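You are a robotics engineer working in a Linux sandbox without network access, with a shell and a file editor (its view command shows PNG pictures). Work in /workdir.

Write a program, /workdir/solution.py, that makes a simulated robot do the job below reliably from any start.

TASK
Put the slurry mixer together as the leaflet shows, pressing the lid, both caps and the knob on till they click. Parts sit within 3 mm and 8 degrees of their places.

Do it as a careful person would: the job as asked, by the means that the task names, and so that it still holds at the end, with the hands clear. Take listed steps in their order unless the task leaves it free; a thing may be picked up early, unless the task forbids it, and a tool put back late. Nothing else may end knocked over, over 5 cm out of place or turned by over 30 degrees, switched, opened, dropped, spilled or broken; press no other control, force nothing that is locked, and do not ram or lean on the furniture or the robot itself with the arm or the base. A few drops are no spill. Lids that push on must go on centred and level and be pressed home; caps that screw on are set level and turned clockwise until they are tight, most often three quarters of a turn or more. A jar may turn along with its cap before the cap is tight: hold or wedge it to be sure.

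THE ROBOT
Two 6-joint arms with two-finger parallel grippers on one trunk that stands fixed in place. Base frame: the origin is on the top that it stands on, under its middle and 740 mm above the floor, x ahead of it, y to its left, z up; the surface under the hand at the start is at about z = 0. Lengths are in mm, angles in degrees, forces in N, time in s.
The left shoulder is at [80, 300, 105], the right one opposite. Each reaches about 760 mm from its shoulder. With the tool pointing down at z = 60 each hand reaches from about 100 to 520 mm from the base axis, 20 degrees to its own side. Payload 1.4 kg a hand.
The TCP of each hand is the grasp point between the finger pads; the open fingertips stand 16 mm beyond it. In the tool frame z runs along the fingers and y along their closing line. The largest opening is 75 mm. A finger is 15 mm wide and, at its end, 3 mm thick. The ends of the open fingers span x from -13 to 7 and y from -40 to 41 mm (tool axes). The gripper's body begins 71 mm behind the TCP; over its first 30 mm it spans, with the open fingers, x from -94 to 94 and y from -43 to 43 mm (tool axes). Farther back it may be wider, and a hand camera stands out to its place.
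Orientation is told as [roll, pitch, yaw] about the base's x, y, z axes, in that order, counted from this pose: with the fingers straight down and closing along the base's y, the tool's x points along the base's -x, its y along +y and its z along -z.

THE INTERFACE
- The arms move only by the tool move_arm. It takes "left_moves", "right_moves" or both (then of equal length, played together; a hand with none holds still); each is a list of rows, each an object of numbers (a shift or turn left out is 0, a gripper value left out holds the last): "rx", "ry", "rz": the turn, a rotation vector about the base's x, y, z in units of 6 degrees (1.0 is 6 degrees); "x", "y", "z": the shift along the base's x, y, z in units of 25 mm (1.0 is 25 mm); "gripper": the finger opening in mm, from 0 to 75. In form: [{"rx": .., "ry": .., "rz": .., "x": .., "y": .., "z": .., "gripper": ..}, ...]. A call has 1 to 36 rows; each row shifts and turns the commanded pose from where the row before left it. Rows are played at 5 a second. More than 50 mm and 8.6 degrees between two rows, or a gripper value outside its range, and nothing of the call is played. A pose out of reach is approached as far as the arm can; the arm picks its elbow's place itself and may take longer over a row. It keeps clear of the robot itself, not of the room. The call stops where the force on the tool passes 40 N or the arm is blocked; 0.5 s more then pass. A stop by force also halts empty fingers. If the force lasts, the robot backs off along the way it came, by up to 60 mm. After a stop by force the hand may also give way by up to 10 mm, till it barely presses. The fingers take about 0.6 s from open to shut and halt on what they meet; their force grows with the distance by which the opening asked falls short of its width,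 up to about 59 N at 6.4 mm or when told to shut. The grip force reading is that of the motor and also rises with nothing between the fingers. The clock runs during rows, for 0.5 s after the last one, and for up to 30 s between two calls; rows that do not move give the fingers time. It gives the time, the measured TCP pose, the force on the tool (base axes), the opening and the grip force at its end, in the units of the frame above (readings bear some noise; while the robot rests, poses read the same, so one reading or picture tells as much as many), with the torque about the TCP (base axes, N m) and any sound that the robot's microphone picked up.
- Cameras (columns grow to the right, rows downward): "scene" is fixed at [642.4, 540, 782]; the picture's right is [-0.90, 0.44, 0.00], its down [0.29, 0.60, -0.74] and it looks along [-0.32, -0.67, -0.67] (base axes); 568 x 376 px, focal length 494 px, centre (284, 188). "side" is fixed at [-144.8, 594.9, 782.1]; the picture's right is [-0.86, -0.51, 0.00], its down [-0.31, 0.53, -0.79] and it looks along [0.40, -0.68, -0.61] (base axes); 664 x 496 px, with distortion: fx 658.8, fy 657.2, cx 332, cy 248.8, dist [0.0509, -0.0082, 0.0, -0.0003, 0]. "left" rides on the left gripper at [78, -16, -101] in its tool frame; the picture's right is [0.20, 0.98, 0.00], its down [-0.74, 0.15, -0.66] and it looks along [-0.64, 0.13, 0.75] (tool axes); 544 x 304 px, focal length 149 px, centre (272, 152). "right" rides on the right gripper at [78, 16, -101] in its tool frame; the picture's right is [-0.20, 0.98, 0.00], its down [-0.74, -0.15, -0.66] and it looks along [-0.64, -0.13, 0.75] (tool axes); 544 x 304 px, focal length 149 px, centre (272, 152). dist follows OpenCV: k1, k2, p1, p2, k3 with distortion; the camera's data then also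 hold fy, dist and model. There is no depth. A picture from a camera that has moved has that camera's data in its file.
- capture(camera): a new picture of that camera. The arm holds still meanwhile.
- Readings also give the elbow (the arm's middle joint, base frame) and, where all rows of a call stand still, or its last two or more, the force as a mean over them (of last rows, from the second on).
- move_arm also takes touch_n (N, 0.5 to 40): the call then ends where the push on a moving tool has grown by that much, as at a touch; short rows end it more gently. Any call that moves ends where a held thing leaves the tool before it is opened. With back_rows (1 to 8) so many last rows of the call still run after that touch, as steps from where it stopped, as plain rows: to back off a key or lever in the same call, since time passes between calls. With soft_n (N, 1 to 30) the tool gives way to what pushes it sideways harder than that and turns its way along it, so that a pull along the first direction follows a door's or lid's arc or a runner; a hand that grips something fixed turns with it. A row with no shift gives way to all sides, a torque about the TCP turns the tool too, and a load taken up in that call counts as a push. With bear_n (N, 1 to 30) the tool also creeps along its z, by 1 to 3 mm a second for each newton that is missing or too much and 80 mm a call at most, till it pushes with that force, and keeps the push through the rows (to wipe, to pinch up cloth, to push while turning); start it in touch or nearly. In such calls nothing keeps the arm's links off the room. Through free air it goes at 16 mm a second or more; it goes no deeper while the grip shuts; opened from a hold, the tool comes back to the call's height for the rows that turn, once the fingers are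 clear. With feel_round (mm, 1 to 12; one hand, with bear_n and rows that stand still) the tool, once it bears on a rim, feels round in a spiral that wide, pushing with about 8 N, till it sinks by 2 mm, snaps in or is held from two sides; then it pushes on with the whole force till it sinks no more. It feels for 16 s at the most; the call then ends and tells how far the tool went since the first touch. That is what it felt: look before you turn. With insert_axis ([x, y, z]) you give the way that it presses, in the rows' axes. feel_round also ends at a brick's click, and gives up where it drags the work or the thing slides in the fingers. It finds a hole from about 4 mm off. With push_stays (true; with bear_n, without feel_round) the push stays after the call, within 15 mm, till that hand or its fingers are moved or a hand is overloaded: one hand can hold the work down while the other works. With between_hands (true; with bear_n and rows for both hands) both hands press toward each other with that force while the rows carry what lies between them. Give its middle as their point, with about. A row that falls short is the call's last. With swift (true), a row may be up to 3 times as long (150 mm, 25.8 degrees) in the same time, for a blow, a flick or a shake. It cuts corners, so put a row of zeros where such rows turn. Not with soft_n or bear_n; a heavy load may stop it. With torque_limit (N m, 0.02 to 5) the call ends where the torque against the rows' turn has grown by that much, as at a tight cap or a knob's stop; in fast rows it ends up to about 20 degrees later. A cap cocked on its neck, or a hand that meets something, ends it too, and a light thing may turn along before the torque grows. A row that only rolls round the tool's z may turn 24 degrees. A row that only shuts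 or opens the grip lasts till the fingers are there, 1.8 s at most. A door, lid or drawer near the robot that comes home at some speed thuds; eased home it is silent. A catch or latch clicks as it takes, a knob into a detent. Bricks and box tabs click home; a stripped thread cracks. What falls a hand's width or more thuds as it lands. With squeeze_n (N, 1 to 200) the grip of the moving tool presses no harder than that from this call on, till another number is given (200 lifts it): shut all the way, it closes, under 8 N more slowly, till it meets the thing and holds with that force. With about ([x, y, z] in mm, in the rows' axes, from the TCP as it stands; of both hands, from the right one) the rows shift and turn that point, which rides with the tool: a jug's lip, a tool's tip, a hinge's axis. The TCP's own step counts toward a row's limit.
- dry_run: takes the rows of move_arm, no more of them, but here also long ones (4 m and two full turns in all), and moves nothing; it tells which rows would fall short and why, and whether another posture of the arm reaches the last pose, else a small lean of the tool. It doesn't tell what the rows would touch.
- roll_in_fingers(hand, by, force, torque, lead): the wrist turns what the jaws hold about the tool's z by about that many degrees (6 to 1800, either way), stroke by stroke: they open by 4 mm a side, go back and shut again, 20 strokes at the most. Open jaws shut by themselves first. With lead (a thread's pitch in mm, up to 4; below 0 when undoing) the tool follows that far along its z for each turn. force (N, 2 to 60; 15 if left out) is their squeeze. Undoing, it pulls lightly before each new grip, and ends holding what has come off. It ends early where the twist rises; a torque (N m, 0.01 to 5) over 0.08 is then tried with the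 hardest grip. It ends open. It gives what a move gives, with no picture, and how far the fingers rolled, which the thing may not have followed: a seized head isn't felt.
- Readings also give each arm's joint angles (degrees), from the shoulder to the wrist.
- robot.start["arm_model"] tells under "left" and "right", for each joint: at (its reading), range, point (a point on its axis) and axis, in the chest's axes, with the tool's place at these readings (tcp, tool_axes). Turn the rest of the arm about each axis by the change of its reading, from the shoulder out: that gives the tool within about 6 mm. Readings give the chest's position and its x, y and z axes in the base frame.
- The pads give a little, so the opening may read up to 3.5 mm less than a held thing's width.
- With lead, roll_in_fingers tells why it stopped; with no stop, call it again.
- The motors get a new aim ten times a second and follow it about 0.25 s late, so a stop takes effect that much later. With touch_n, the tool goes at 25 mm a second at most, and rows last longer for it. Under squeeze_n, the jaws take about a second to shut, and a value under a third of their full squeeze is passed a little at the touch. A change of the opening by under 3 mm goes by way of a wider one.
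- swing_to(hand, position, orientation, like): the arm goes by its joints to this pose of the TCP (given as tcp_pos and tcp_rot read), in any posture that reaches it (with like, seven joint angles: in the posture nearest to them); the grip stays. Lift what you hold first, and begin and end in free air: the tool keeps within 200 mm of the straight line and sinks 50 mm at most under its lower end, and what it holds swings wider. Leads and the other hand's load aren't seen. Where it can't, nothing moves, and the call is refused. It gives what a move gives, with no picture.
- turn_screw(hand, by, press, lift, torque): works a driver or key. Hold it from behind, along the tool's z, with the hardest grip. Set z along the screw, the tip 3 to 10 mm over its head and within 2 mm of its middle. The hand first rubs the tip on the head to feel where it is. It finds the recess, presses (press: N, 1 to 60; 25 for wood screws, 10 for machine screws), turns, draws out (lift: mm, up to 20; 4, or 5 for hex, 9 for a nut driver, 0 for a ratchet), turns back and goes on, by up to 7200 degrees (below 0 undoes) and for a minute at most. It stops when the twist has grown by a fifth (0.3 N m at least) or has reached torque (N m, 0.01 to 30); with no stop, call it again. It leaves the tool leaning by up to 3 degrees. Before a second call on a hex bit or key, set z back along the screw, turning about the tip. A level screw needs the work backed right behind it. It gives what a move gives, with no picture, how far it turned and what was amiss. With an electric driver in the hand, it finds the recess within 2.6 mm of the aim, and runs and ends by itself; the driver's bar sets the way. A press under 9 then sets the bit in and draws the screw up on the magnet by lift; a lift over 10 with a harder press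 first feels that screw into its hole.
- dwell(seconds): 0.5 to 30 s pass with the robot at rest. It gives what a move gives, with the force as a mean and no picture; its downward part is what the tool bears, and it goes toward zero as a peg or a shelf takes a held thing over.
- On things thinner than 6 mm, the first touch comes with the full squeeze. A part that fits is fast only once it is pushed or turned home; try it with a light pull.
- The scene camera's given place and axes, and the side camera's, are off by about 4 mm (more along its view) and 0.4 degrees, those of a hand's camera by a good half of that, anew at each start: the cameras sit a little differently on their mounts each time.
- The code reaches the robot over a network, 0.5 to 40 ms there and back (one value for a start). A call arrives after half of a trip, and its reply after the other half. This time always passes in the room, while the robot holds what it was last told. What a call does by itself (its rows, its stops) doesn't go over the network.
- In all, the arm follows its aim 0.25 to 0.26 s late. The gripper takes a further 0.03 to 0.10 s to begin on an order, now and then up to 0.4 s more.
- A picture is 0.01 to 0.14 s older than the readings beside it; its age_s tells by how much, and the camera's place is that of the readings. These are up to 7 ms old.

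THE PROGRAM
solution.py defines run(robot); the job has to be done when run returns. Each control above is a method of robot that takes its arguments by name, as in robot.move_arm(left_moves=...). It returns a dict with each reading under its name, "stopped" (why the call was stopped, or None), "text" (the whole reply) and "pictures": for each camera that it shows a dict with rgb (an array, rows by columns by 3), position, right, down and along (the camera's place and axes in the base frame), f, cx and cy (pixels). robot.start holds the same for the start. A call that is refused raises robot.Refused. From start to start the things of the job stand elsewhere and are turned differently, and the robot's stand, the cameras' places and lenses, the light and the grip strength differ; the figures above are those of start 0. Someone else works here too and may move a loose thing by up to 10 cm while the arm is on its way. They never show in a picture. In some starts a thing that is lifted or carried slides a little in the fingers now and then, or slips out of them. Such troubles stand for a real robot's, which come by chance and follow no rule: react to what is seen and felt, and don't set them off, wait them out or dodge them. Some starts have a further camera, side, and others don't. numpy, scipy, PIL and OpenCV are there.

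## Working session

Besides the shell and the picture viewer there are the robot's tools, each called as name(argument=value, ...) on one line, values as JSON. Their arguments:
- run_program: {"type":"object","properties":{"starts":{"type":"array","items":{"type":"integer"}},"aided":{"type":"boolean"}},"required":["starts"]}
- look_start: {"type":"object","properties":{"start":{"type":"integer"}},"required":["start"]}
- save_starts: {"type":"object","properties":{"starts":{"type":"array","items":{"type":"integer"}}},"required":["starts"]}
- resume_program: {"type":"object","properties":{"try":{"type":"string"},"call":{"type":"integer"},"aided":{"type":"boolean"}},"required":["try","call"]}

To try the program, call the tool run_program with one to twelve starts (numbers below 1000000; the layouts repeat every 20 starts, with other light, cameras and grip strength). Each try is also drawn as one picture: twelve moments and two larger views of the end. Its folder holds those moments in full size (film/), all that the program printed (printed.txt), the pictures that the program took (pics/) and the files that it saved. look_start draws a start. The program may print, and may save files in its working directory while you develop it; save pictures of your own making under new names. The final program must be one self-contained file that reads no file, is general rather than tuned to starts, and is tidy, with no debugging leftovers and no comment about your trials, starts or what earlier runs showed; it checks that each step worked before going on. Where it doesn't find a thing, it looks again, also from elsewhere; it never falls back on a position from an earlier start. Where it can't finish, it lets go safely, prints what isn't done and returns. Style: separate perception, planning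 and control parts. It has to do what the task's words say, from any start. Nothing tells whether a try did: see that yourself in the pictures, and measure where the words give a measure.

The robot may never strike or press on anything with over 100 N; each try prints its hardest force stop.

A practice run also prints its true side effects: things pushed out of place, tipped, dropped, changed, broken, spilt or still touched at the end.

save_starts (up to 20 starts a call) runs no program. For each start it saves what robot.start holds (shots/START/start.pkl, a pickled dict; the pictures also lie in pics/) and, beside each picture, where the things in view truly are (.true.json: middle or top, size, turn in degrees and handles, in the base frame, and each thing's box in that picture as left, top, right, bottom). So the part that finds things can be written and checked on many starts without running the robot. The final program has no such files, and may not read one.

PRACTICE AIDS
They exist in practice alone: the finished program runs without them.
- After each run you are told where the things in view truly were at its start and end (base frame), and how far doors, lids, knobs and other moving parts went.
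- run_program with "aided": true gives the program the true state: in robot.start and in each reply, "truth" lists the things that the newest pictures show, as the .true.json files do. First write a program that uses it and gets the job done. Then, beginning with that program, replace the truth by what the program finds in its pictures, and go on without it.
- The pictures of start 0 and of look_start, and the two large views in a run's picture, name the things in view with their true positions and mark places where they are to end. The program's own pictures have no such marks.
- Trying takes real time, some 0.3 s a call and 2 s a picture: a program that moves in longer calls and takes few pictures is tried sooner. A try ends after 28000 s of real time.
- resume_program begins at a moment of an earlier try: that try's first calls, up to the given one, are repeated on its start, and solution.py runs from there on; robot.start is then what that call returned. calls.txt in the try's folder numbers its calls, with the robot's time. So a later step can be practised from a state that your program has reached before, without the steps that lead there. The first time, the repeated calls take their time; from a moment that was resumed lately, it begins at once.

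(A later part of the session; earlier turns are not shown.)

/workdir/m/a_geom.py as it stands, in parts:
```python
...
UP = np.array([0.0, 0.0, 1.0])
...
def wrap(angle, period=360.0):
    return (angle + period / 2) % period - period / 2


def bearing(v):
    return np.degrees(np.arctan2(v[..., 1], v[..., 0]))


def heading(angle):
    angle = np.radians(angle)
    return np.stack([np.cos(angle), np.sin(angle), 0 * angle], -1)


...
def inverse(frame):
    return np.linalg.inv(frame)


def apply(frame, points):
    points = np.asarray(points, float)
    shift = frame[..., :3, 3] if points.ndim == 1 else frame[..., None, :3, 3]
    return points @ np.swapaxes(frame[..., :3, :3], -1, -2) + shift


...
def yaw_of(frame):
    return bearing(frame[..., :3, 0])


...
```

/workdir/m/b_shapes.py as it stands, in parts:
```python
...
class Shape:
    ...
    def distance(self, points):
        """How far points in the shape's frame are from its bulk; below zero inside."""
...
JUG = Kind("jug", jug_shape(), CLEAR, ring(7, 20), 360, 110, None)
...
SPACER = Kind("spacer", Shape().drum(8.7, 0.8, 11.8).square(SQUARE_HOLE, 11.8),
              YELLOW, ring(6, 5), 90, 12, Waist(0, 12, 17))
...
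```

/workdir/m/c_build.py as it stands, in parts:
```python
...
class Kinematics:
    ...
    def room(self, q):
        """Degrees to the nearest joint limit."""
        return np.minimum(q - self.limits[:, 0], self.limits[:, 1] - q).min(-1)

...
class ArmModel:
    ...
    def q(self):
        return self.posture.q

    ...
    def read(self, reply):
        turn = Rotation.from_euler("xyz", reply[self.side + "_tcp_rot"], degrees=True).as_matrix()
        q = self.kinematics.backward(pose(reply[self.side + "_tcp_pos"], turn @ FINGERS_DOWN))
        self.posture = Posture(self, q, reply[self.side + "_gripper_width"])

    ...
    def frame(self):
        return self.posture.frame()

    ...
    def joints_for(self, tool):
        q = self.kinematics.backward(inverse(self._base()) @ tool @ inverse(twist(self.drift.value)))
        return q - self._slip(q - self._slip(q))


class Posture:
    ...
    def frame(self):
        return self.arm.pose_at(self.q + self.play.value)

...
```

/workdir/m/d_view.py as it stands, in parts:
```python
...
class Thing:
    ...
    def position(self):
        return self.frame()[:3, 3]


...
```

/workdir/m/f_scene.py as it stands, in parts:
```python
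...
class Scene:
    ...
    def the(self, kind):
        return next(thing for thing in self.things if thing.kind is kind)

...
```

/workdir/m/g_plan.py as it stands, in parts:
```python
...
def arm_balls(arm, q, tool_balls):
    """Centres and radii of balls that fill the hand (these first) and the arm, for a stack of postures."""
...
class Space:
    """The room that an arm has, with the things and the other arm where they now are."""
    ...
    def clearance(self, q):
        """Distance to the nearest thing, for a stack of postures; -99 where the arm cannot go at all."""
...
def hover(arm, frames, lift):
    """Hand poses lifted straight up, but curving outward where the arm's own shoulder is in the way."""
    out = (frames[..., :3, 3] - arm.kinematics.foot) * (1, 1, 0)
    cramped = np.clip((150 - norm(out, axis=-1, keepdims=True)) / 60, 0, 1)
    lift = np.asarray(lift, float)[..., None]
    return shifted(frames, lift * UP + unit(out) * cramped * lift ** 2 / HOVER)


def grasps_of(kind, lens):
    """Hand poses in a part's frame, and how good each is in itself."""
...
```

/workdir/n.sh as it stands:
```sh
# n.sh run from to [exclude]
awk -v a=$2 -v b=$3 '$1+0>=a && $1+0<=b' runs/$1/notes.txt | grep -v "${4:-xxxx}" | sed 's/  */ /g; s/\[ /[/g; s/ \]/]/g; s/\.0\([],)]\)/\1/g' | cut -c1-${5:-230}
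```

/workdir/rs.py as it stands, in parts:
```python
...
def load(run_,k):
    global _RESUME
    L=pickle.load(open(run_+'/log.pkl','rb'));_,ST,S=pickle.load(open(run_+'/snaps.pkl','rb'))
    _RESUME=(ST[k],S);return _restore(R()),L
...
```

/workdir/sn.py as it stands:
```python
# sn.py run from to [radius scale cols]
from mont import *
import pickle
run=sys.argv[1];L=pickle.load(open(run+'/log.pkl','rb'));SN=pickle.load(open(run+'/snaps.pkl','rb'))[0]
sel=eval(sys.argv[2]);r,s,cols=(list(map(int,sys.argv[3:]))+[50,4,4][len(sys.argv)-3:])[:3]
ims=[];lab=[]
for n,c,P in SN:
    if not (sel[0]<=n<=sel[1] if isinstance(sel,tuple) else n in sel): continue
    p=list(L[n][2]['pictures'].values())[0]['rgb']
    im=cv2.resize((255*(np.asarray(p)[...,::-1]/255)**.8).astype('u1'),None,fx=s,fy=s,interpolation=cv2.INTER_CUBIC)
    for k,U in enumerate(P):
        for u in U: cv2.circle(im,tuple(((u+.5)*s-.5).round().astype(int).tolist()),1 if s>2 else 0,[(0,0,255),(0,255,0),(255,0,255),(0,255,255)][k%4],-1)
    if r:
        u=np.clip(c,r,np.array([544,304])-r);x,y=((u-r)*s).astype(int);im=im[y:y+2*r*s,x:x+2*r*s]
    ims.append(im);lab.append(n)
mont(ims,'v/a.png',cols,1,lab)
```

```bash
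cd /workdir && sh n.sh 020_start14 112 210 xxxx 220; python3 sn.py runs/020_start14 "[115,117,151,153]" 0 2 2
```

```text
112 SAVE 2 cpu 65
112 grasp spacer 12.09 True tilt 45 [15. 37. 84. 65. 45. -105.] [28. -9. 133. 14. 68. -27.]
115 drift [2.2 -1.1 -1. 0.3 0.4 -0.1]
115 confirm spacer 0.74 [-0.18 -0.15 0. 0. -0. 0.15]
116 down [0.54 -1.36 0.61 -0.27 -0.11 -0.1]
117 drift [1.8 -1.2 -1.1 0.3 0.6 -0.2]
117 confirm spacer 0.00 [0. 0. 0. 0. 0. 0.]
117 confirm spacer 0.00 [0. 0. 0. 0. 0. 0.]
117 SETBACK it is not where it was
148 confirm lid 0.69 [0.37 -0.36 0. 0. 0. 0.19]
148 confirm knob 0.73 [-0.11 0.2 0. -0. -0. 0.]
148 confirm spout cap 0.79 [0.27 0.15 0. -0. 0. -0.]
148 confirm spacer 0.62 [0.33 0.3 0. -0. -0. 0.06]
148 confirm shaft stand 0.79 [-0.83 -0.65 -0. 0. -0. 0.]
148 confirm beater 0.53 [0.13 -1.44 -0. 0. -0. -0.33]
148 confirm jug 0.53 [-0.29 -0.31 0. 0. 0. 0.43]
148 confirm shaft cap 0.80 [0.08 0.1 0. -0. 0. -0.]
148 confirm bush 0.60 [0.12 -0.37 0. 0. 0. -0.57]
148 confirm crank 0.60 [-0.39 -0.39 0. -0. -0. -0.26]
148 grasp spacer 12.42 True tilt 40 [17. 36. 83. 63. 50. -102.] [29. -6. 127. 21. 71. -28.]
151 drift [1.3 -0.8 0. 0.3 0.3 -0.2]
151 confirm spacer 0.75 [-0.09 0.01 0. 0. -0. 0.33]
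152 down [2.49 0.31 2.15 -0.02 -0.91 0.06]
153 drift [1.6 -1.3 -0.5 0.3 0.3 -0.2]
153 confirm spacer 0.45 [0.47 0.21 -0. -0. 0. 0.38]
154 down [7.69 4.7 10.89 1.66 -2.25 -0.14]
155 settle [5.48 4.86 10.27 2.01 -1.15 -0.74]
156 settle [5.6 4.95 9.97 1.97 -1.26 -0.5]
157 settle [3.07 3.51 8.62 1.91 -0.01 -1.14]
158 SETBACK the fingers did not close on it
160 RESYNC right [-0.06 -1.15 -1.66 -0.44 -0.85 0.22] [17. 36. 74. 76. 50. -102.]
163 RESYNC right [-2.18 -3.31 3.47 -2.54 -3.08 0.19] [2. -17. 92. 73. 93. -0.]
167 RESYNC right [0.61 -2.49 2.44 -2.38 0.88 0.69] [-21. -3. 86. 86. 89. -111.]
176 RESYNC right [-1.21 -0.34 0.91 -1.14 -1.82 -1.04] [26. -20. 99. 79. 92. -39.]
185 RESYNC right [-0.64 -2.34 3.52 -3.06 -2.15 -0.56] [51. 30. 48. 73. 92. 61.]
188 RESYNC right [-0.73 -0.36 0.97 -0.13 -1.66 -0.41] [36. 33. 40. 84. 102. 105.]
195 RESYNC right [0.85 -1.55 2.04 -2.6 1.21 0.63] [-1. -18. 93. 73. 89. -1.]
196 confirm lid 0.68 [-0.53 -0.3 0. -0. 0. 0.94]
196 confirm knob 0.69 [-0.05 0.29 0. -0. 0. -0.]
196 confirm spout cap 0.79 [0.23 -0.16 0. -0. -0. 0.]
196 confirm spacer 0.39 [0.39 -2.25 0. -0. -0. -0.17]
196 confirm spacer 0.39 [0.33 -2.72 0. -0. -0. 2.06]
196 confirm shaft stand 0.77 [-0.02 -0.01 0. 0. -0. -0.]
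196 confirm beater 0.55 [0.05 0.86 0. 0. -0. -0.02]
196 confirm jug 0.56 [0.09 -1.03 0. 0. -0. -0.42]
196 confirm shaft cap 0.82 [0.46 -0.56 0. -0. -0. 0.]
196 confirm bush 0.59 [-0.05 0.33 0. -0. 0. -0.59]
196 confirm crank 0.60 [0.01 0.57 0. -0. -0. -0.05]
196 refind spacer 0.45 [427.64 -108.21 0.] [([434, -105, 9], 111, 90, [-3, 21])]
196 grasp spacer 16.04 True tilt 40 [17. 35. 86. 59. 50. -96.] [43. -7. 128. 21. 107. 18.]
198 RESYNC right [0.58 -1.27 1.86 -1.73 1.41 0.73] [17. 34. 75. 71. 48. -97.]
200 drift [1.7 -0.6 -0.1 0.1 0.4 -0.]
200 confirm spacer 0.35 [6.84 -0.67 0. -0. 0. -0.2]
201 down [-1.76 -1.3 1.24 0.06 0.29 0.07]
202 drift [2.5 -0.7 -1.5 0.2 0.4 0.1]
202 confirm spacer 0.27 [4.13 0.22 0. 0. 0. -0.1]
203 down [4.22 -1.54 5.08 0.57 -0.73 -0.77]
204 settle [4.97 1.08 0.65 0.48 -0.76 -0.36]
205 settle [1.49 0.51 2.11 0.47 -0.52 -0.27]
206 settle [2.4 1.57 0.01 0.31 -0.42 -0.24]
207 SETBACK the fingers did not close on it
209 RESYNC right [0.02 -0.55 0.21 -2. 0.01 0.1] [19. 34. 77. 71. 49. -94.]
```

View /workdir/v/a.png

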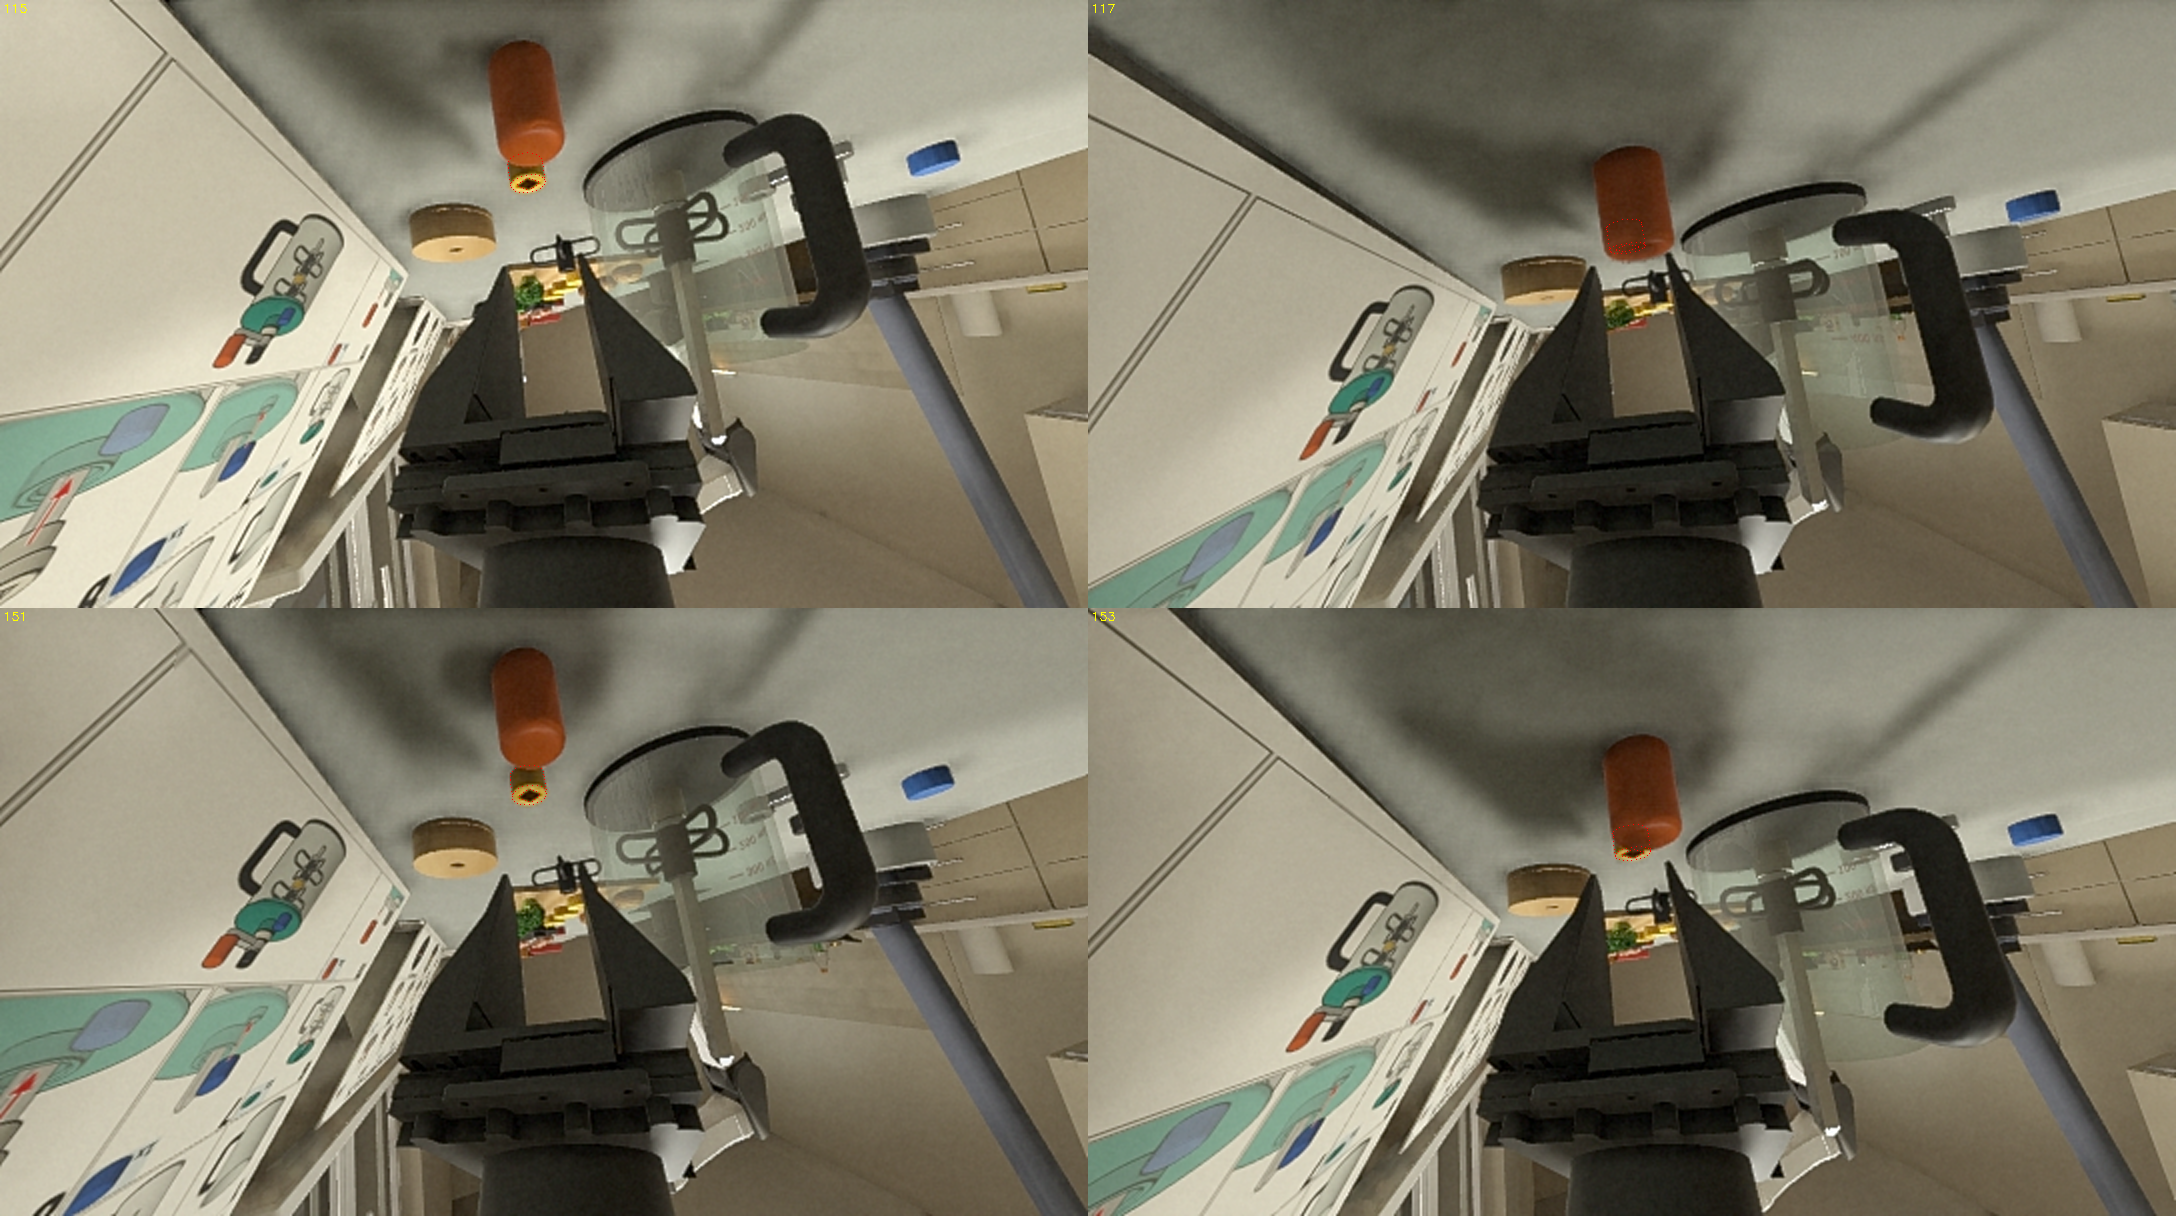

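```bash
cd /workdir && ls runs/020_start14 runs/020_start14/film | head -40; python3 -c "
import pickle
L=pickle.load(open('runs/020_start14/log.pkl','rb'))
for i in range(150,166):
    n,kw,o=L[i]
    print(i,n,list(o.get('pictures',{}).keys()), o.get('time'), o.get('right_ft_force'), o.get('right_wrist_torque'), o.get('right_joint angles'))
"; sed -n 150,160p runs/020_start14/calls.txt | cut -c1-150
```

```text
runs/020_start14:
calls.txt
film
film.png
log.pkl
notes.txt
pics
printed.txt
snaps.pkl
solution.py

runs/020_start14/film:
00_0s.png
01_39s.png
02_70s.png
03_148s.png
04_222s.png
05_326s.png
06_411s.png
07_570s.png
08_798s.png
09_1040s.png
10_1161s.png
11_1343s.png
150 move_arm [] 396.7 [-3.9, -0.1, -1.8] [-0.04, -0.02, -0.03] [17.3, 34.8, 0.0, 74.2, 74.2, 50.3, -101.2]
151 capture ['right'] None None None None
152 move_arm [] 400.2 [-2.2, 0.7, -1.1] [-0.04, 0.01, 0.01] [17.4, 36.4, 0.0, 79.2, 67.4, 50.0, -102.0]
153 capture ['right'] None None None None
154 move_arm [] 403.7 [4.3, 1.7, 3.1] [-0.16, 0.23, 0.01] [17.4, 36.6, 0.0, 80.6, 64.1, 48.8, -102.2]
155 move_arm [] 411.3 [-0.2, -1.9, 2.2] [0.08, 0.27, -0.01] [17.3, 36.8, 0.0, 80.7, 64.5, 48.1, -101.7]
156 move_arm [] 418.8 [2.7, -0.3, 4.9] [0.02, 0.34, -0.03] [17.3, 36.9, 0.0, 80.6, 64.6, 48.2, -102.0]
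157 move_arm [] 426.4 [1.7, -0.2, 4.5] [0.01, 0.51, -0.09] [17.2, 37.1, 0.0, 80.7, 65.0, 47.9, -101.3]
158 move_arm [] 428.5 [3.0, -0.9, 5.5] [-0.05, 0.1, -0.05] [17.4, 37.1, 0.0, 80.8, 65.9, 49.7, -102.1]
159 move_arm [] 430.1 [-0.7, 0.9, 2.1] [0.1, 0.06, -0.06] [17.3, 37.1, 0.0, 81.0, 65.7, 49.5, -102.1]
160 move_arm [] 434.0 [0.1, -1.0, -0.3] [0.06, 0.05, -0.03] [17.4, 36.3, 0.0, 74.3, 76.4, 50.3, -102.3]
161 move_arm [] 437.2 [4.5, 0.3, 1.4] [-0.03, 0.01, -0.05] [17.3, 35.5, 0.0, 72.2, 75.8, 50.3, -102.3]
162 dry_run [] None None None None
163 move_arm [] 443.8 [-0.1, 0.1, -0.5] [0.01, 0.01, -0.01] [2.2, -16.7, 0.0, 91.6, 72.6, 93.0, -0.2]
164 move_arm [] 446.7 [0.5, 0.4, 1.8] [-0.02, 0.04, -0.01] [0.2, -20.0, 0.0, 94.8, 70.2, 90.4, 0.0]
165 move_arm [] 449.9 [-0.8, -0.5, -0.7] [0.01, -0.02, 0.05] [-9.8, -5.2, 0.0, 87.9, 84.5, 90.1, -0.1]
150 396.7 s move_arm
151 396.7 s capture
152 400.2 s move_arm
153 400.2 s capture
154 403.7 s move_arm
155 411.3 s move_arm
156 418.8 s move_arm
157 426.4 s move_arm
158 428.5 s move_arm
159 430.1 s move_arm
160 434.0 s move_arm
```

```bash
cd /workdir && cat rs.py; cat > d1.py <<'E'
from rs import *
job,L=load('020_start14',112)
s=job.scene; arm=s.right
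for t in s.things: print(t.kind.name,t.position.round(1),round(float(yaw_of(t.frame()))))
for i in (150,152,154,157,160,161,203,303,358):
    arm.read(L[i][2])
    sp=Space(s,arm,ignore=[s.the(SPACER)])
    c,r=arm_balls(arm,arm.q[None],sp.balls)
    out=[]
    for t in s.things:
        d=(t.shape.distance(apply(inverse(t.frame()),c))-r)[0]
        if d.min()<25 and t.kind is not SPACER: out.append((t.kind.name,round(d.min(),1),sp.balls[d.argmin()].round() if d.argmin()<len(sp.balls) else d.argmin()-len(sp.balls)))
    d=c[0,:,2]-r; big=r>5
    f=((s.fence-c[0,:,0])*.87+c[0,:,2]*.5-r)
    print(i,arm.frame()[:3,3].round(1),arm.opening,out,'table',d[big].min().round(1),'fence',f.min().round(1),c[0,f.argmin()].round(),sp.balls[min(f.argmin(),len(sp.balls)-1)])
print(s.fence)
for t in L[0][2]['truth']: print(t['name'],t['centre'],t['size'],t['yaw'],t['tilt'])
E
timeout 300 python3 d1.py
```

```text
from lib import *
exec(open('m/z_dev.py').read().split("_KINDS =")[1].split("_run = run")[0].join(["_KINDS =",""]))
class R:pass
def load(run_,k):
    global _RESUME
    L=pickle.load(open(run_+'/log.pkl','rb'));_,ST,S=pickle.load(open(run_+'/snaps.pkl','rb'))
    _RESUME=(ST[k],S);return _restore(R()),L
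def upto(job,L,i):
    s=job.scene
    for arm in (s.left,s.right):
        arm.read([o for n,kw,o in L[:i+1] if arm.side+'_tcp_pos' in o][-1])
    if L[i][0]=='capture':
        arm=getattr(s,L[i][1]['camera']);p=L[i][2]['pictures'][arm.side];arm.read_picture(p);return View(arm,p,s.other(arm))Traceback (most recent call last):
  File "/workdir/d1.py", line 2, in <module>
    job,L=load('020_start14',112)
          ~~~~^^^^^^^^^^^^^^^^^^^
  File "/workdir/rs.py", line 6, in load
    L=pickle.load(open(run_+'/log.pkl','rb'));_,ST,S=pickle.load(open(run_+'/snaps.pkl','rb'))
                  ~~~~^^^^^^^^^^^^^^^^^^^^^^
FileNotFoundError: [Errno 2] No such file or directory: '020_start14/log.pkl'
```

View /workdir/runs/020_start14/film/06_411s.png

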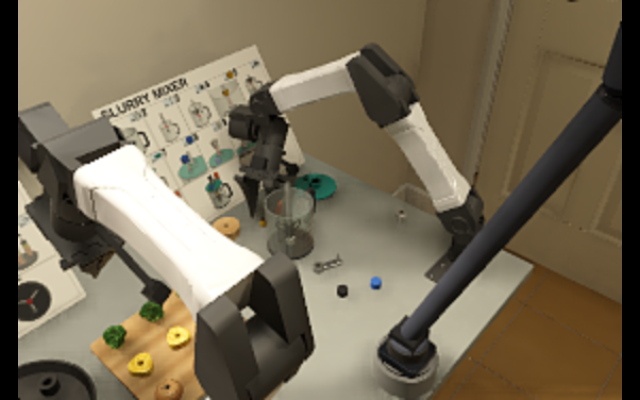

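```bash
cd /workdir && sed -i "s#'020_start14'#'runs/020_start14'#" d1.py && timeout 300 python3 d1.py
```

```text
lid [ 425.7 -273.    -0. ] 80
knob [ 435.4 -158.8   -0. ] 0
spout cap [ 138.9 -121.6    0. ] 0
spacer [ 425.2 -108.     0. ] 60
shaft stand [465.4 -37.1  -0. ] 0
beater [ 339.6 -100.    28.2] 6
beater [362.5  28.6  -0. ] 27
jug [ 339.7 -100.2    0. ] -84
shaft cap [174.1 -65.7  -0. ] 0
bush [ 212.8 -311.1   -0. ] 41
crank [248.7 -82.7  -0. ] -115
shaft [ 339.6 -100.    24. ] 7
150 [ 426.5 -116.    68.2] 32.9 [('jug', np.float64(9.5), array([-32.,  24., -27.,   8.]))] table 62.7 fence 63.3 [ 510. -166.  219.] [  85.25   16.07 -108.9    18.  ]
152 [ 429.6 -114.3   35.9] 32.9 [('knob', np.float64(24.9), array([  2.,  22., -17.,   6.])), ('jug', np.float64(3.5), array([-54.,  28., -53.,  12.]))] table 42.1 fence 45.5 [ 512. -165.  187.] [  85.25   16.07 -108.9    18.  ]
154 [ 434.2 -109.1   29.5] 32.7 [('knob', np.float64(21.6), array([  2.,  22., -17.,   6.])), ('jug', np.float64(5.5), array([-54.,  28., -53.,  12.]))] table 34.7 fence 38.9 [ 472. -241.   55.] [  85.25   16.07 -108.9    18.  ]
157 [ 429.6 -110.3   27.3] 32.7 [('lid', np.float64(20.8), array([  85.,   16., -109.,   18.])), ('knob', np.float64(21.8), array([ -0.,  24., -27.,   8.])), ('jug', np.float64(4.0), array([-54.,  28., -53.,  12.]))] table 32.9 fence 38.5 [ 514. -167.  176.] [  85.25   16.07 -108.9    18.  ]
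160 [ 417.9 -119.    58.7] 21.1 [('jug', np.float64(6.9), array([-40.,  20., -39.,  10.]))] table 62.7 fence 56.7 [ 510. -166.  205.] [  85.25   16.07 -108.9    18.  ]
161 [ 429.2 -115.2   72.4] 21.1 [('jug', np.float64(16.7), array([-32.,  18., -27.,   8.]))] table 62.7 fence 63.0 [ 513. -165.  223.] [  85.25   16.07 -108.9    18.  ]
203 [ 431.  -103.9   23.5] 32.7 [('lid', np.float64(20.0), array([  85.,   16., -109.,   18.])), ('knob', np.float64(24.9), array([ -0.,  24., -27.,   8.])), ('shaft stand', np.float64(24.1), array([ -3., -18.,  14.,   2.])), ('jug', np.float64(2.3), array([-54.,  28., -53.,  12.]))] table 29.4 fence 46.2 [ 507. -158.  179.] [  85.25   16.07 -108.9    18.  ]
303 [ 429.1 -104.9   29.4] 32.4 [('jug', np.float64(1.3), array([-54.,  28., -53.,  12.]))] table 34.7 fence 38.1 [ 472. -235.   54.] [  85.25   16.07 -108.9    18.  ]
358 [ 423.6 -107.5   28.8] 32.4 [('beater', np.float64(20.7), array([-26.,  21., -17.,   6.])), ('jug', np.float64(-8.0), array([-54.,  28., -53.,  12.])), ('shaft', np.float64(23.1), array([-80.,  30., -77.,  17.]))] table 34.7 fence 58.1 [ 454. -239.   62.] [  85.25   16.07 -108.9    18.  ]
505.27148381499785
mixer jug [349.0, -117.0, 55.0] [136.0, 96.0, 110.0] -83.0 0
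square shaft [472.0, -33.0, 81.0] [18.0, 18.0, 153.0] -89.0 0
wire beater [214.0, 29.0, 15.0] [74.0, 74.0, 30.0] -112.0 0
beater spacer [432.0, -104.0, 6.0] [17.0, 17.0, 12.0] 60.0 0
wire beater [369.0, 32.0, 15.0] [74.0, 74.0, 30.0] 117.0 0
shaft bush [221.0, -308.0, 12.0] [24.0, 24.0, 24.0] 128.0 0
mixer crank [248.0, -98.0, 12.0] [61.0, 21.0, 24.0] -115.0 0
mixer lid [434.0, -269.0, 13.0] [98.0, 98.0, 26.0] 82.0 0
shaft cap [181.0, -63.0, 8.0] [21.0, 21.0, 15.0] 81.0 0
crank knob [443.0, -155.0, 14.0] [22.0, 22.0, 28.0] 21.0 0
spout cap [146.0, -119.0, 8.0] [21.0, 21.0, 15.0] -89.0 0
broccoli crown [386.0, 279.0, 29.0] [39.0, 44.0, 38.0] -146.0 0
broccoli crown [386.0, 207.0, 29.0] [39.0, 44.0, 38.0] -99.0 0
pineapple chunk [312.0, 279.0, 18.0] [38.0, 38.0, 16.0] -177.0 0
pineapple chunk [313.0, 206.0, 18.0] [38.0, 38.0, 16.0] -130.0 0
vegetable board [314.0, 207.0, 5.0] [215.0, 215.0, 10.0] -90.0 0
```

```bash
cd /workdir && cat > d1.py <<'E'
from rs import *
job,L=load('runs/020_start14',112)
s=job.scene; arm=s.right
last=None
for i,(n,kw,o) in enumerate(L):
    j=[(t['centre'],t['yaw'],t['tilt']) for t in o.get('truth',[]) if t['name']=='mixer jug']
    p=[(t['centre'],t['tilt']) for t in o.get('truth',[]) if 'spacer' in t['name']]
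    if j and p and (j,p)!=last: print(i,n,j,p); last=(j,p)
arm.drift.value=np.array([1.6,-1.3,-.5,.3,.3,-.2])
for i in (116,152,154,155,156,157,158,159,160):
    arm.read(L[i][2])
    T=inverse(arm.frame())@s.the(JUG).frame()
    print(i,arm.opening,arm.frame()[:3,3].round(1),end=' ')
    for z in (110,90,70):
        rim=apply(T,48*heading(np.arange(0,360,2))+z*UP)
        print(rim[abs(rim[:,1]).argmin()].round(1),end=' ')
    print()
    if i==154:
        rim=apply(T,48*heading(np.arange(0,360,10))+110*UP); print(rim[rim[:,1]<62].round())
E
timeout 300 python3 d1.py
```

```text
0 start [([349.0, -117.0, 55.0], -83.0, 0)] [([432.0, -104.0, 6.0], 0)]
155 move_arm [([349.0, -117.0, 55.0], -83.0, 0)] [([431.0, -104.0, 7.0], 7)]
156 move_arm [([349.0, -117.0, 55.0], -83.0, 0)] [([432.0, -104.0, 7.0], 8)]
157 move_arm [([348.0, -117.0, 55.0], -83.0, 0)] [([431.0, -104.0, 9.0], 22)]
158 move_arm [([349.0, -117.0, 55.0], -83.0, 0)] [([432.0, -105.0, 9.0], 92)]
159 move_arm [([348.0, -117.0, 55.0], -83.0, 0)] [([432.0, -105.0, 9.0], 90)]
160 move_arm [([348.0, -117.0, 55.0], -83.0, 0)] [([434.0, -105.0, 9.0], 90)]
205 move_arm [([346.0, -118.0, 56.0], -83.0, 2)] [([434.0, -105.0, 9.0], 90)]
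206 move_arm [([346.0, -117.0, 56.0], -83.0, 1)] [([434.0, -105.0, 9.0], 90)]
207 move_arm [([347.0, -117.0, 55.0], -83.0, 0)] [([434.0, -105.0, 9.0], 90)]
209 move_arm [([347.0, -117.0, 55.0], -83.0, 0)] [([432.0, -105.0, 9.0], 90)]
255 move_arm [([346.0, -117.0, 55.0], -83.0, 0)] [([432.0, -105.0, 9.0], 90)]
299 move_arm [([346.0, -118.0, 55.0], -84.0, 0)] [([432.0, -105.0, 9.0], 90)]
300 move_arm [([346.0, -119.0, 55.0], -86.0, 0)] [([432.0, -105.0, 9.0], 90)]
304 move_arm [([343.0, -118.0, 55.0], -83.0, 0)] [([432.0, -105.0, 9.0], 90)]
305 move_arm [([340.0, -119.0, 55.0], -83.0, 0)] [([432.0, -105.0, 9.0], 90)]
306 move_arm [([338.0, -121.0, 55.0], -85.0, 0)] [([432.0, -105.0, 9.0], 90)]
307 move_arm [([338.0, -121.0, 55.0], -85.0, 0)] [([431.0, -108.0, 9.0], 90)]
308 move_arm [([337.0, -121.0, 55.0], -85.0, 0)] [([431.0, -108.0, 9.0], 90)]
309 move_arm [([337.0, -121.0, 55.0], -86.0, 0)] [([424.0, -113.0, 9.0], 90)]
353 move_arm [([337.0, -122.0, 55.0], -86.0, 0)] [([424.0, -113.0, 9.0], 90)]
354 move_arm [([338.0, -124.0, 55.0], -90.0, 0)] [([424.0, -113.0, 9.0], 90)]
355 move_arm [([338.0, -125.0, 55.0], -92.0, 0)] [([424.0, -113.0, 9.0], 90)]
357 move_arm [([338.0, -123.0, 55.0], -89.0, 0)] [([422.0, -111.0, 9.0], 90)]
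358 move_arm [([338.0, -123.0, 55.0], -88.0, 0)] [([422.0, -111.0, 9.0], 90)]
359 move_arm [([330.0, -124.0, 57.0], -86.0, 4)] [([439.0, -134.0, 9.0], 90)]
360 move_arm [([333.0, -122.0, 55.0], -86.0, 0)] [([439.0, -134.0, 9.0], 90)]
361 move_arm [([330.0, -124.0, 55.0], -86.0, 0)] [([439.0, -134.0, 9.0], 90)]
116 33.5 [ 429.  -116.7   33.1] [-89.2  28.1 -20. ] [-75.1  28.1  -5.8] [-61.   28.2   8.4] 
152 32.9 [ 431.4 -115.2   35.3] [-85.8  29.5 -26.5] [-73.   29.8 -11.1] [-60.2  30.1   4.3] 
154 32.7 [ 436.  -110.    28.9] [-88.9  32.9 -32.7] [-75.9  33.8 -17.6] [-62.9  34.8  -2.4] 
[[ -57.   62.  -62.]
 [ -60.   54.  -59.]
 [ -63.   48.  -56.]
 [ -68.   42.  -51.]
 [ -73.   38.  -47.]
 [ -79.   35.  -41.]
 [ -85.   33.  -36.]
 [ -91.   33.  -31.]
 [ -98.   34.  -25.]
 [-104.   37.  -20.]
 [-110.   41.  -15.]
 [-115.   46.  -11.]
 [-119.   52.   -8.]
 [-123.   59.   -5.]]
155 32.7 [ 433.8 -109.8   28.3] [-88.4  32.6 -32.5] [-75.1  33.3 -17.5] [-61.9  33.9  -2.5] 
156 32.7 [ 433.9 -109.8   28. ] [-88.6  32.5 -32.8] [-75.4  33.1 -17.8] [-62.2  33.8  -2.8] 
157 32.7 [ 431.4 -111.2   26.6] [-89.3  31.8 -32.6] [-76.   32.  -17.7] [-62.7  32.3  -2.8] 
158 11.1 [ 428.6 -115.5   24.3] [-92.1  27.8 -34.7] [-79.2  27.8 -19.4] [-66.4  27.9  -4.1] 
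159 21.1 [ 428.4 -115.3   23.3] [-92.7  27.7 -35.4] [-79.8  27.7 -20.1] [-66.8  27.8  -4.8] 
160 21.1 [ 419.6 -119.9   58. ] [-70.3  20.4  -8. ] [-57.5  19.4   7.4] [-44.7  18.3  22.7] 
```

```bash
cd /workdir && cat lib.py t20.py; cat > d2.py <<'E'
from rs import *
job,L=load('runs/020_start14',112)
s=job.scene; arm=s.right
part=s.the(SPACER)
print(arm.kinematics.limits)
sp=Space(s,arm,[15,33],[part])
g,m=grasps_of(SPACER,arm.mount[:3,3])
F=part.frame()@g
tilt=np.round(-np.degrees(np.arcsin(g[:,2,0]))); yaw=np.round(bearing(F[:,:3,1])-90)
q=arm.joints_for(F); gap=sp.clearance(q); room=arm.kinematics.room(q)
q2=arm.joints_for(hover(arm,F,50)); gap2=sp.clearance(q2); room2=arm.kinematics.room(q2)
for k in np.argsort(-gap)[:25]: print(tilt[k],wrap(yaw[k]),q[k].round(),gap[k].round(1),room[k].round(1),'|',gap2[k].round(1),room2[k].round(1))
E
timeout 300 python3 d2.py
```

```text
import os;os.environ["OMP_NUM_THREADS"]=os.environ["OPENBLAS_NUM_THREADS"]="1"
import sys,glob,pickle,json,time
from mont import *
for f in sorted(glob.glob('/workdir/m/[a-y]_*.py')): exec(compile(open(f).read(),f,'exec'))
cv2.setNumThreads(1)
_note=print
def _snap(*a):pass
def _truth(*a):return ''
np.set_printoptions(precision=2,suppress=True,linewidth=200)
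def start(s): return pickle.load(open(f'shots/{s}/start.pkl','rb'))
def truth(s): return json.load(open(f'shots/{s}/pics/000_scene.true.json'))['things']
def draw(v,things,s=3,box=None,hands=False):
    im=cv2.resize((255*(v.rgb[...,::-1]/255)**.8).astype('u1'),None,fx=s,fy=s,interpolation=cv2.INTER_CUBIC)
    for t in things:
        for u in v.project(apply(t.frame(),v.outline(t,things)[0])): cv2.circle(im,tuple(((u+.5)*s-.5).round().astype(int).tolist()),1 if s>2 else 0,(0,0,255),-1)
    if hands:
        for sh,l in v.hands:
            for *_,c in sh.solids:
                uv=(v.project(apply(l.frame(),c)).clip(-3000,3000)+.5)*s
                cv2.polylines(im,[cv2.convexHull(uv.astype('i4'))],True,(0,255,0))
    if box is not None:
        c,r=box;u=np.clip(v.project(np.array(c,float)),r,v.size-r);x,y=((u-r)*s).astype(int);im=im[y:y+int(2*r*s),x:x+int(2*r*s)]
    return im
TK=[JUG,STAND,BEATER,SPACER,BEATER,BUSH,CRANK,LID,SHAFT_CAP,KNOB,SPOUT_CAP]
def tposes(T):
    out=[]
    for k,t in zip(TK,T):
        c=np.array(t['centre'])*[1,1,0]
        if k is JUG or k is CRANK: c=c-20*heading(t['yaw'])
        out.append((k,c,t['yaw']))
    return out
def logviews(run,n=99):
    L=pickle.load(open(run+'/log.pkl','rb'));S=L[0][2];A={h:ArmModel(S,h) for h in('left','right')};V=[]
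    for name,kw,o in L[1:]:
        if name=='move_arm': A['left' if 'left_moves' in kw else 'right'].read(o)
        if name=='capture' and kw['camera'] in A and len(V)<n:
            h=kw['camera'];A[h].read_picture(o['pictures'][h]);V.append(View(A[h],o['pictures'][h],A['left' if h=='right' else 'right']))
    return S,A,V
def rigid(P,Q):
    P=np.array(P)[:,:2];Q=np.array(Q)[:,:2];w=np.ones(len(P))
    for i in range(10):
        p=w@P/w.sum();q=w@Q/w.sum();a=np.angle(np.sum(w*((Q-q)@[1,1j])*np.conj((P-p)@[1,1j])));T=upright((*q,0),np.degrees(a))@pose((*-p,0))
        r=apply(T,np.c_[P,0*w])[:,:2]-Q;w=1/(1+norm(r,axis=1)**2)
    return T,r
class FakeRobot:
    def __init__(s,n): s.start=start(n)
def true_job(n):
    job=Job(FakeRobot(n));s=job.scene;T=truth(n)
    for k,c,y in tposes(T):
        s.things.append(Thing(k).put(upright(c,y),on_table(2,4)))
    s.homes=[t.position for t in s.things]
    s.things.append(Thing(SHAFT).put(pose(22*UP),on_table(1,1),s.the(STAND)))
    s.fence=max(apply(t.frame(), t.shape.samples[:, :3])[:, 0].max() for t in s.things) + 12
    for a in(s.left,s.right): a.posture=Posture(a,PARKED,0)
    return job
from lib import *
for n in eval(sys.argv[1]):
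    job=true_job(n);s=job.scene;out=[];t0=time.time()
    for step in STEPS:
        part=next(t for t in s.things if t.kind is step.kind and t not in s.mixer())
        for k in range(4):
            M=moves_for(s,part,step,16+8*k);r=norm(part.position[:2]-(60,-300))
            if not M: out.append(f'{step.kind.name} r{r:.0f} NONE');break
            m=M[0];sp=Space(s,s.right,[part.kind.waist.width+16],[part]);e=ease(sp,part.frame()@m.hold,(0,25,50))
            tilt=-np.degrees(np.arcsin(m.hold[2,0]))
            if k or not m.final or m.score<25: out.append(f'{step.kind.name} r{r:.0f} {e:.0f} {m.score:.0f} t{tilt:.0f}'+('' if m.final else f' ASIDE {wrap(yaw_of(m.place)-yaw_of(s.the(JUG).frame())):.0f}'))
            if m.final: break
            part.put(m.place,LOOSE)
        host=s.the(step.host);part.put(inverse(host.frame())@seat_of(s,step),step.play,host)
    print(n,'%.0fs'%(time.time()-t0),' | '.join(out),flush=True)
[[-148.  173.]
 [ -88.  118.]
 [  24.  175.]
 [ -88.   88.]
 [   2.  178.]
 [-118.  118.]]
-10.0 52.0 [ 32.  58.  45.  85.  93. -25.] 13.9 3.3 | -99.0 -12.1
-10.0 60.0 [ 33.  56.  49.  83.  94. -31.] 9.6 5.3 | -99.0 -8.4
-5.0 -60.0 [21. 37. 81. 62. 85. 76.] 9.0 26.5 | 12.1 16.1
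-5.0 30.0 [29. 52. 54. 77. 90. -6.] 8.9 11.1 | -99.0 -1.3
-5.0 -15.0 [24. 47. 63. 72. 87. 34.] 8.3 15.9 | 18.8 4.7
-5.0 52.0 [ 31.  50.  57.  75.  91. -26.] 8.2 12.7 | -99.0 0.8
-0.0 -45.0 [23. 38. 77. 63. 90. 64.] 7.9 25.4 | 14.6 14.9
-5.0 45.0 [ 30.  51.  56.  76.  91. -19.] 7.5 11.8 | -99.0 -0.3
-0.0 -53.0 [23. 37. 79. 62. 90. 71.] 7.2 26.2 | 11.6 15.7
-10.0 -68.0 [19. 36. 84. 59. 80. 82.] 7.1 28.6 | 12.1 18.4
-5.0 -23.0 [23. 46. 65. 71. 86. 41.] 6.8 17.4 | 26.4 6.5
-5.0 37.0 [ 30.  52.  55.  77.  90. -12.] 6.7 11.3 | -99.0 -1.0
-5.0 -53.0 [21. 39. 78. 63. 85. 69.] 6.6 24.6 | 15.2 14.2
-10.0 -75.0 [19. 33. 88. 57. 80. 89.] 6.5 28.8 | 9.0 21.2
-10.0 -60.0 [19. 38. 80. 62. 80. 74.] 6.1 25.7 | 15.4 15.5
-10.0 -23.0 [22. 50. 59. 77. 83. 39.] 6.0 11.4 | -99.0 -0.0
-0.0 -38.0 [23. 40. 75. 63. 90. 57.] 5.6 24.6 | 17.9 14.0
-5.0 -68.0 [21. 35. 84. 60. 85. 84.] 5.5 28.3 | 9.2 18.0
-5.0 -30.0 [22. 44. 68. 69. 86. 48.] 5.3 19.1 | 23.9 8.4
-15.0 -75.0 [17. 34. 89. 55. 75. 87.] 5.1 30.8 | 11.5 22.5
-5.0 -45.0 [21. 41. 75. 65. 85. 62.] 5.0 22.8 | 18.6 12.3
-15.0 -83.0 [17. 31. 94. 52. 75. 95.] 4.9 22.9 | 8.2 22.9
-10.0 67.0 [ 34.  54.  52.  80.  95. -38.] 4.9 7.5 | -99.0 -5.0
-15.0 75.0 [ 36.  57.  47.  85.  99. -43.] 4.6 2.7 | -99.0 -10.9
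-5.0 -38.0 [22. 42. 71. 67. 85. 55.] 4.5 20.9 | 21.5 10.3
```

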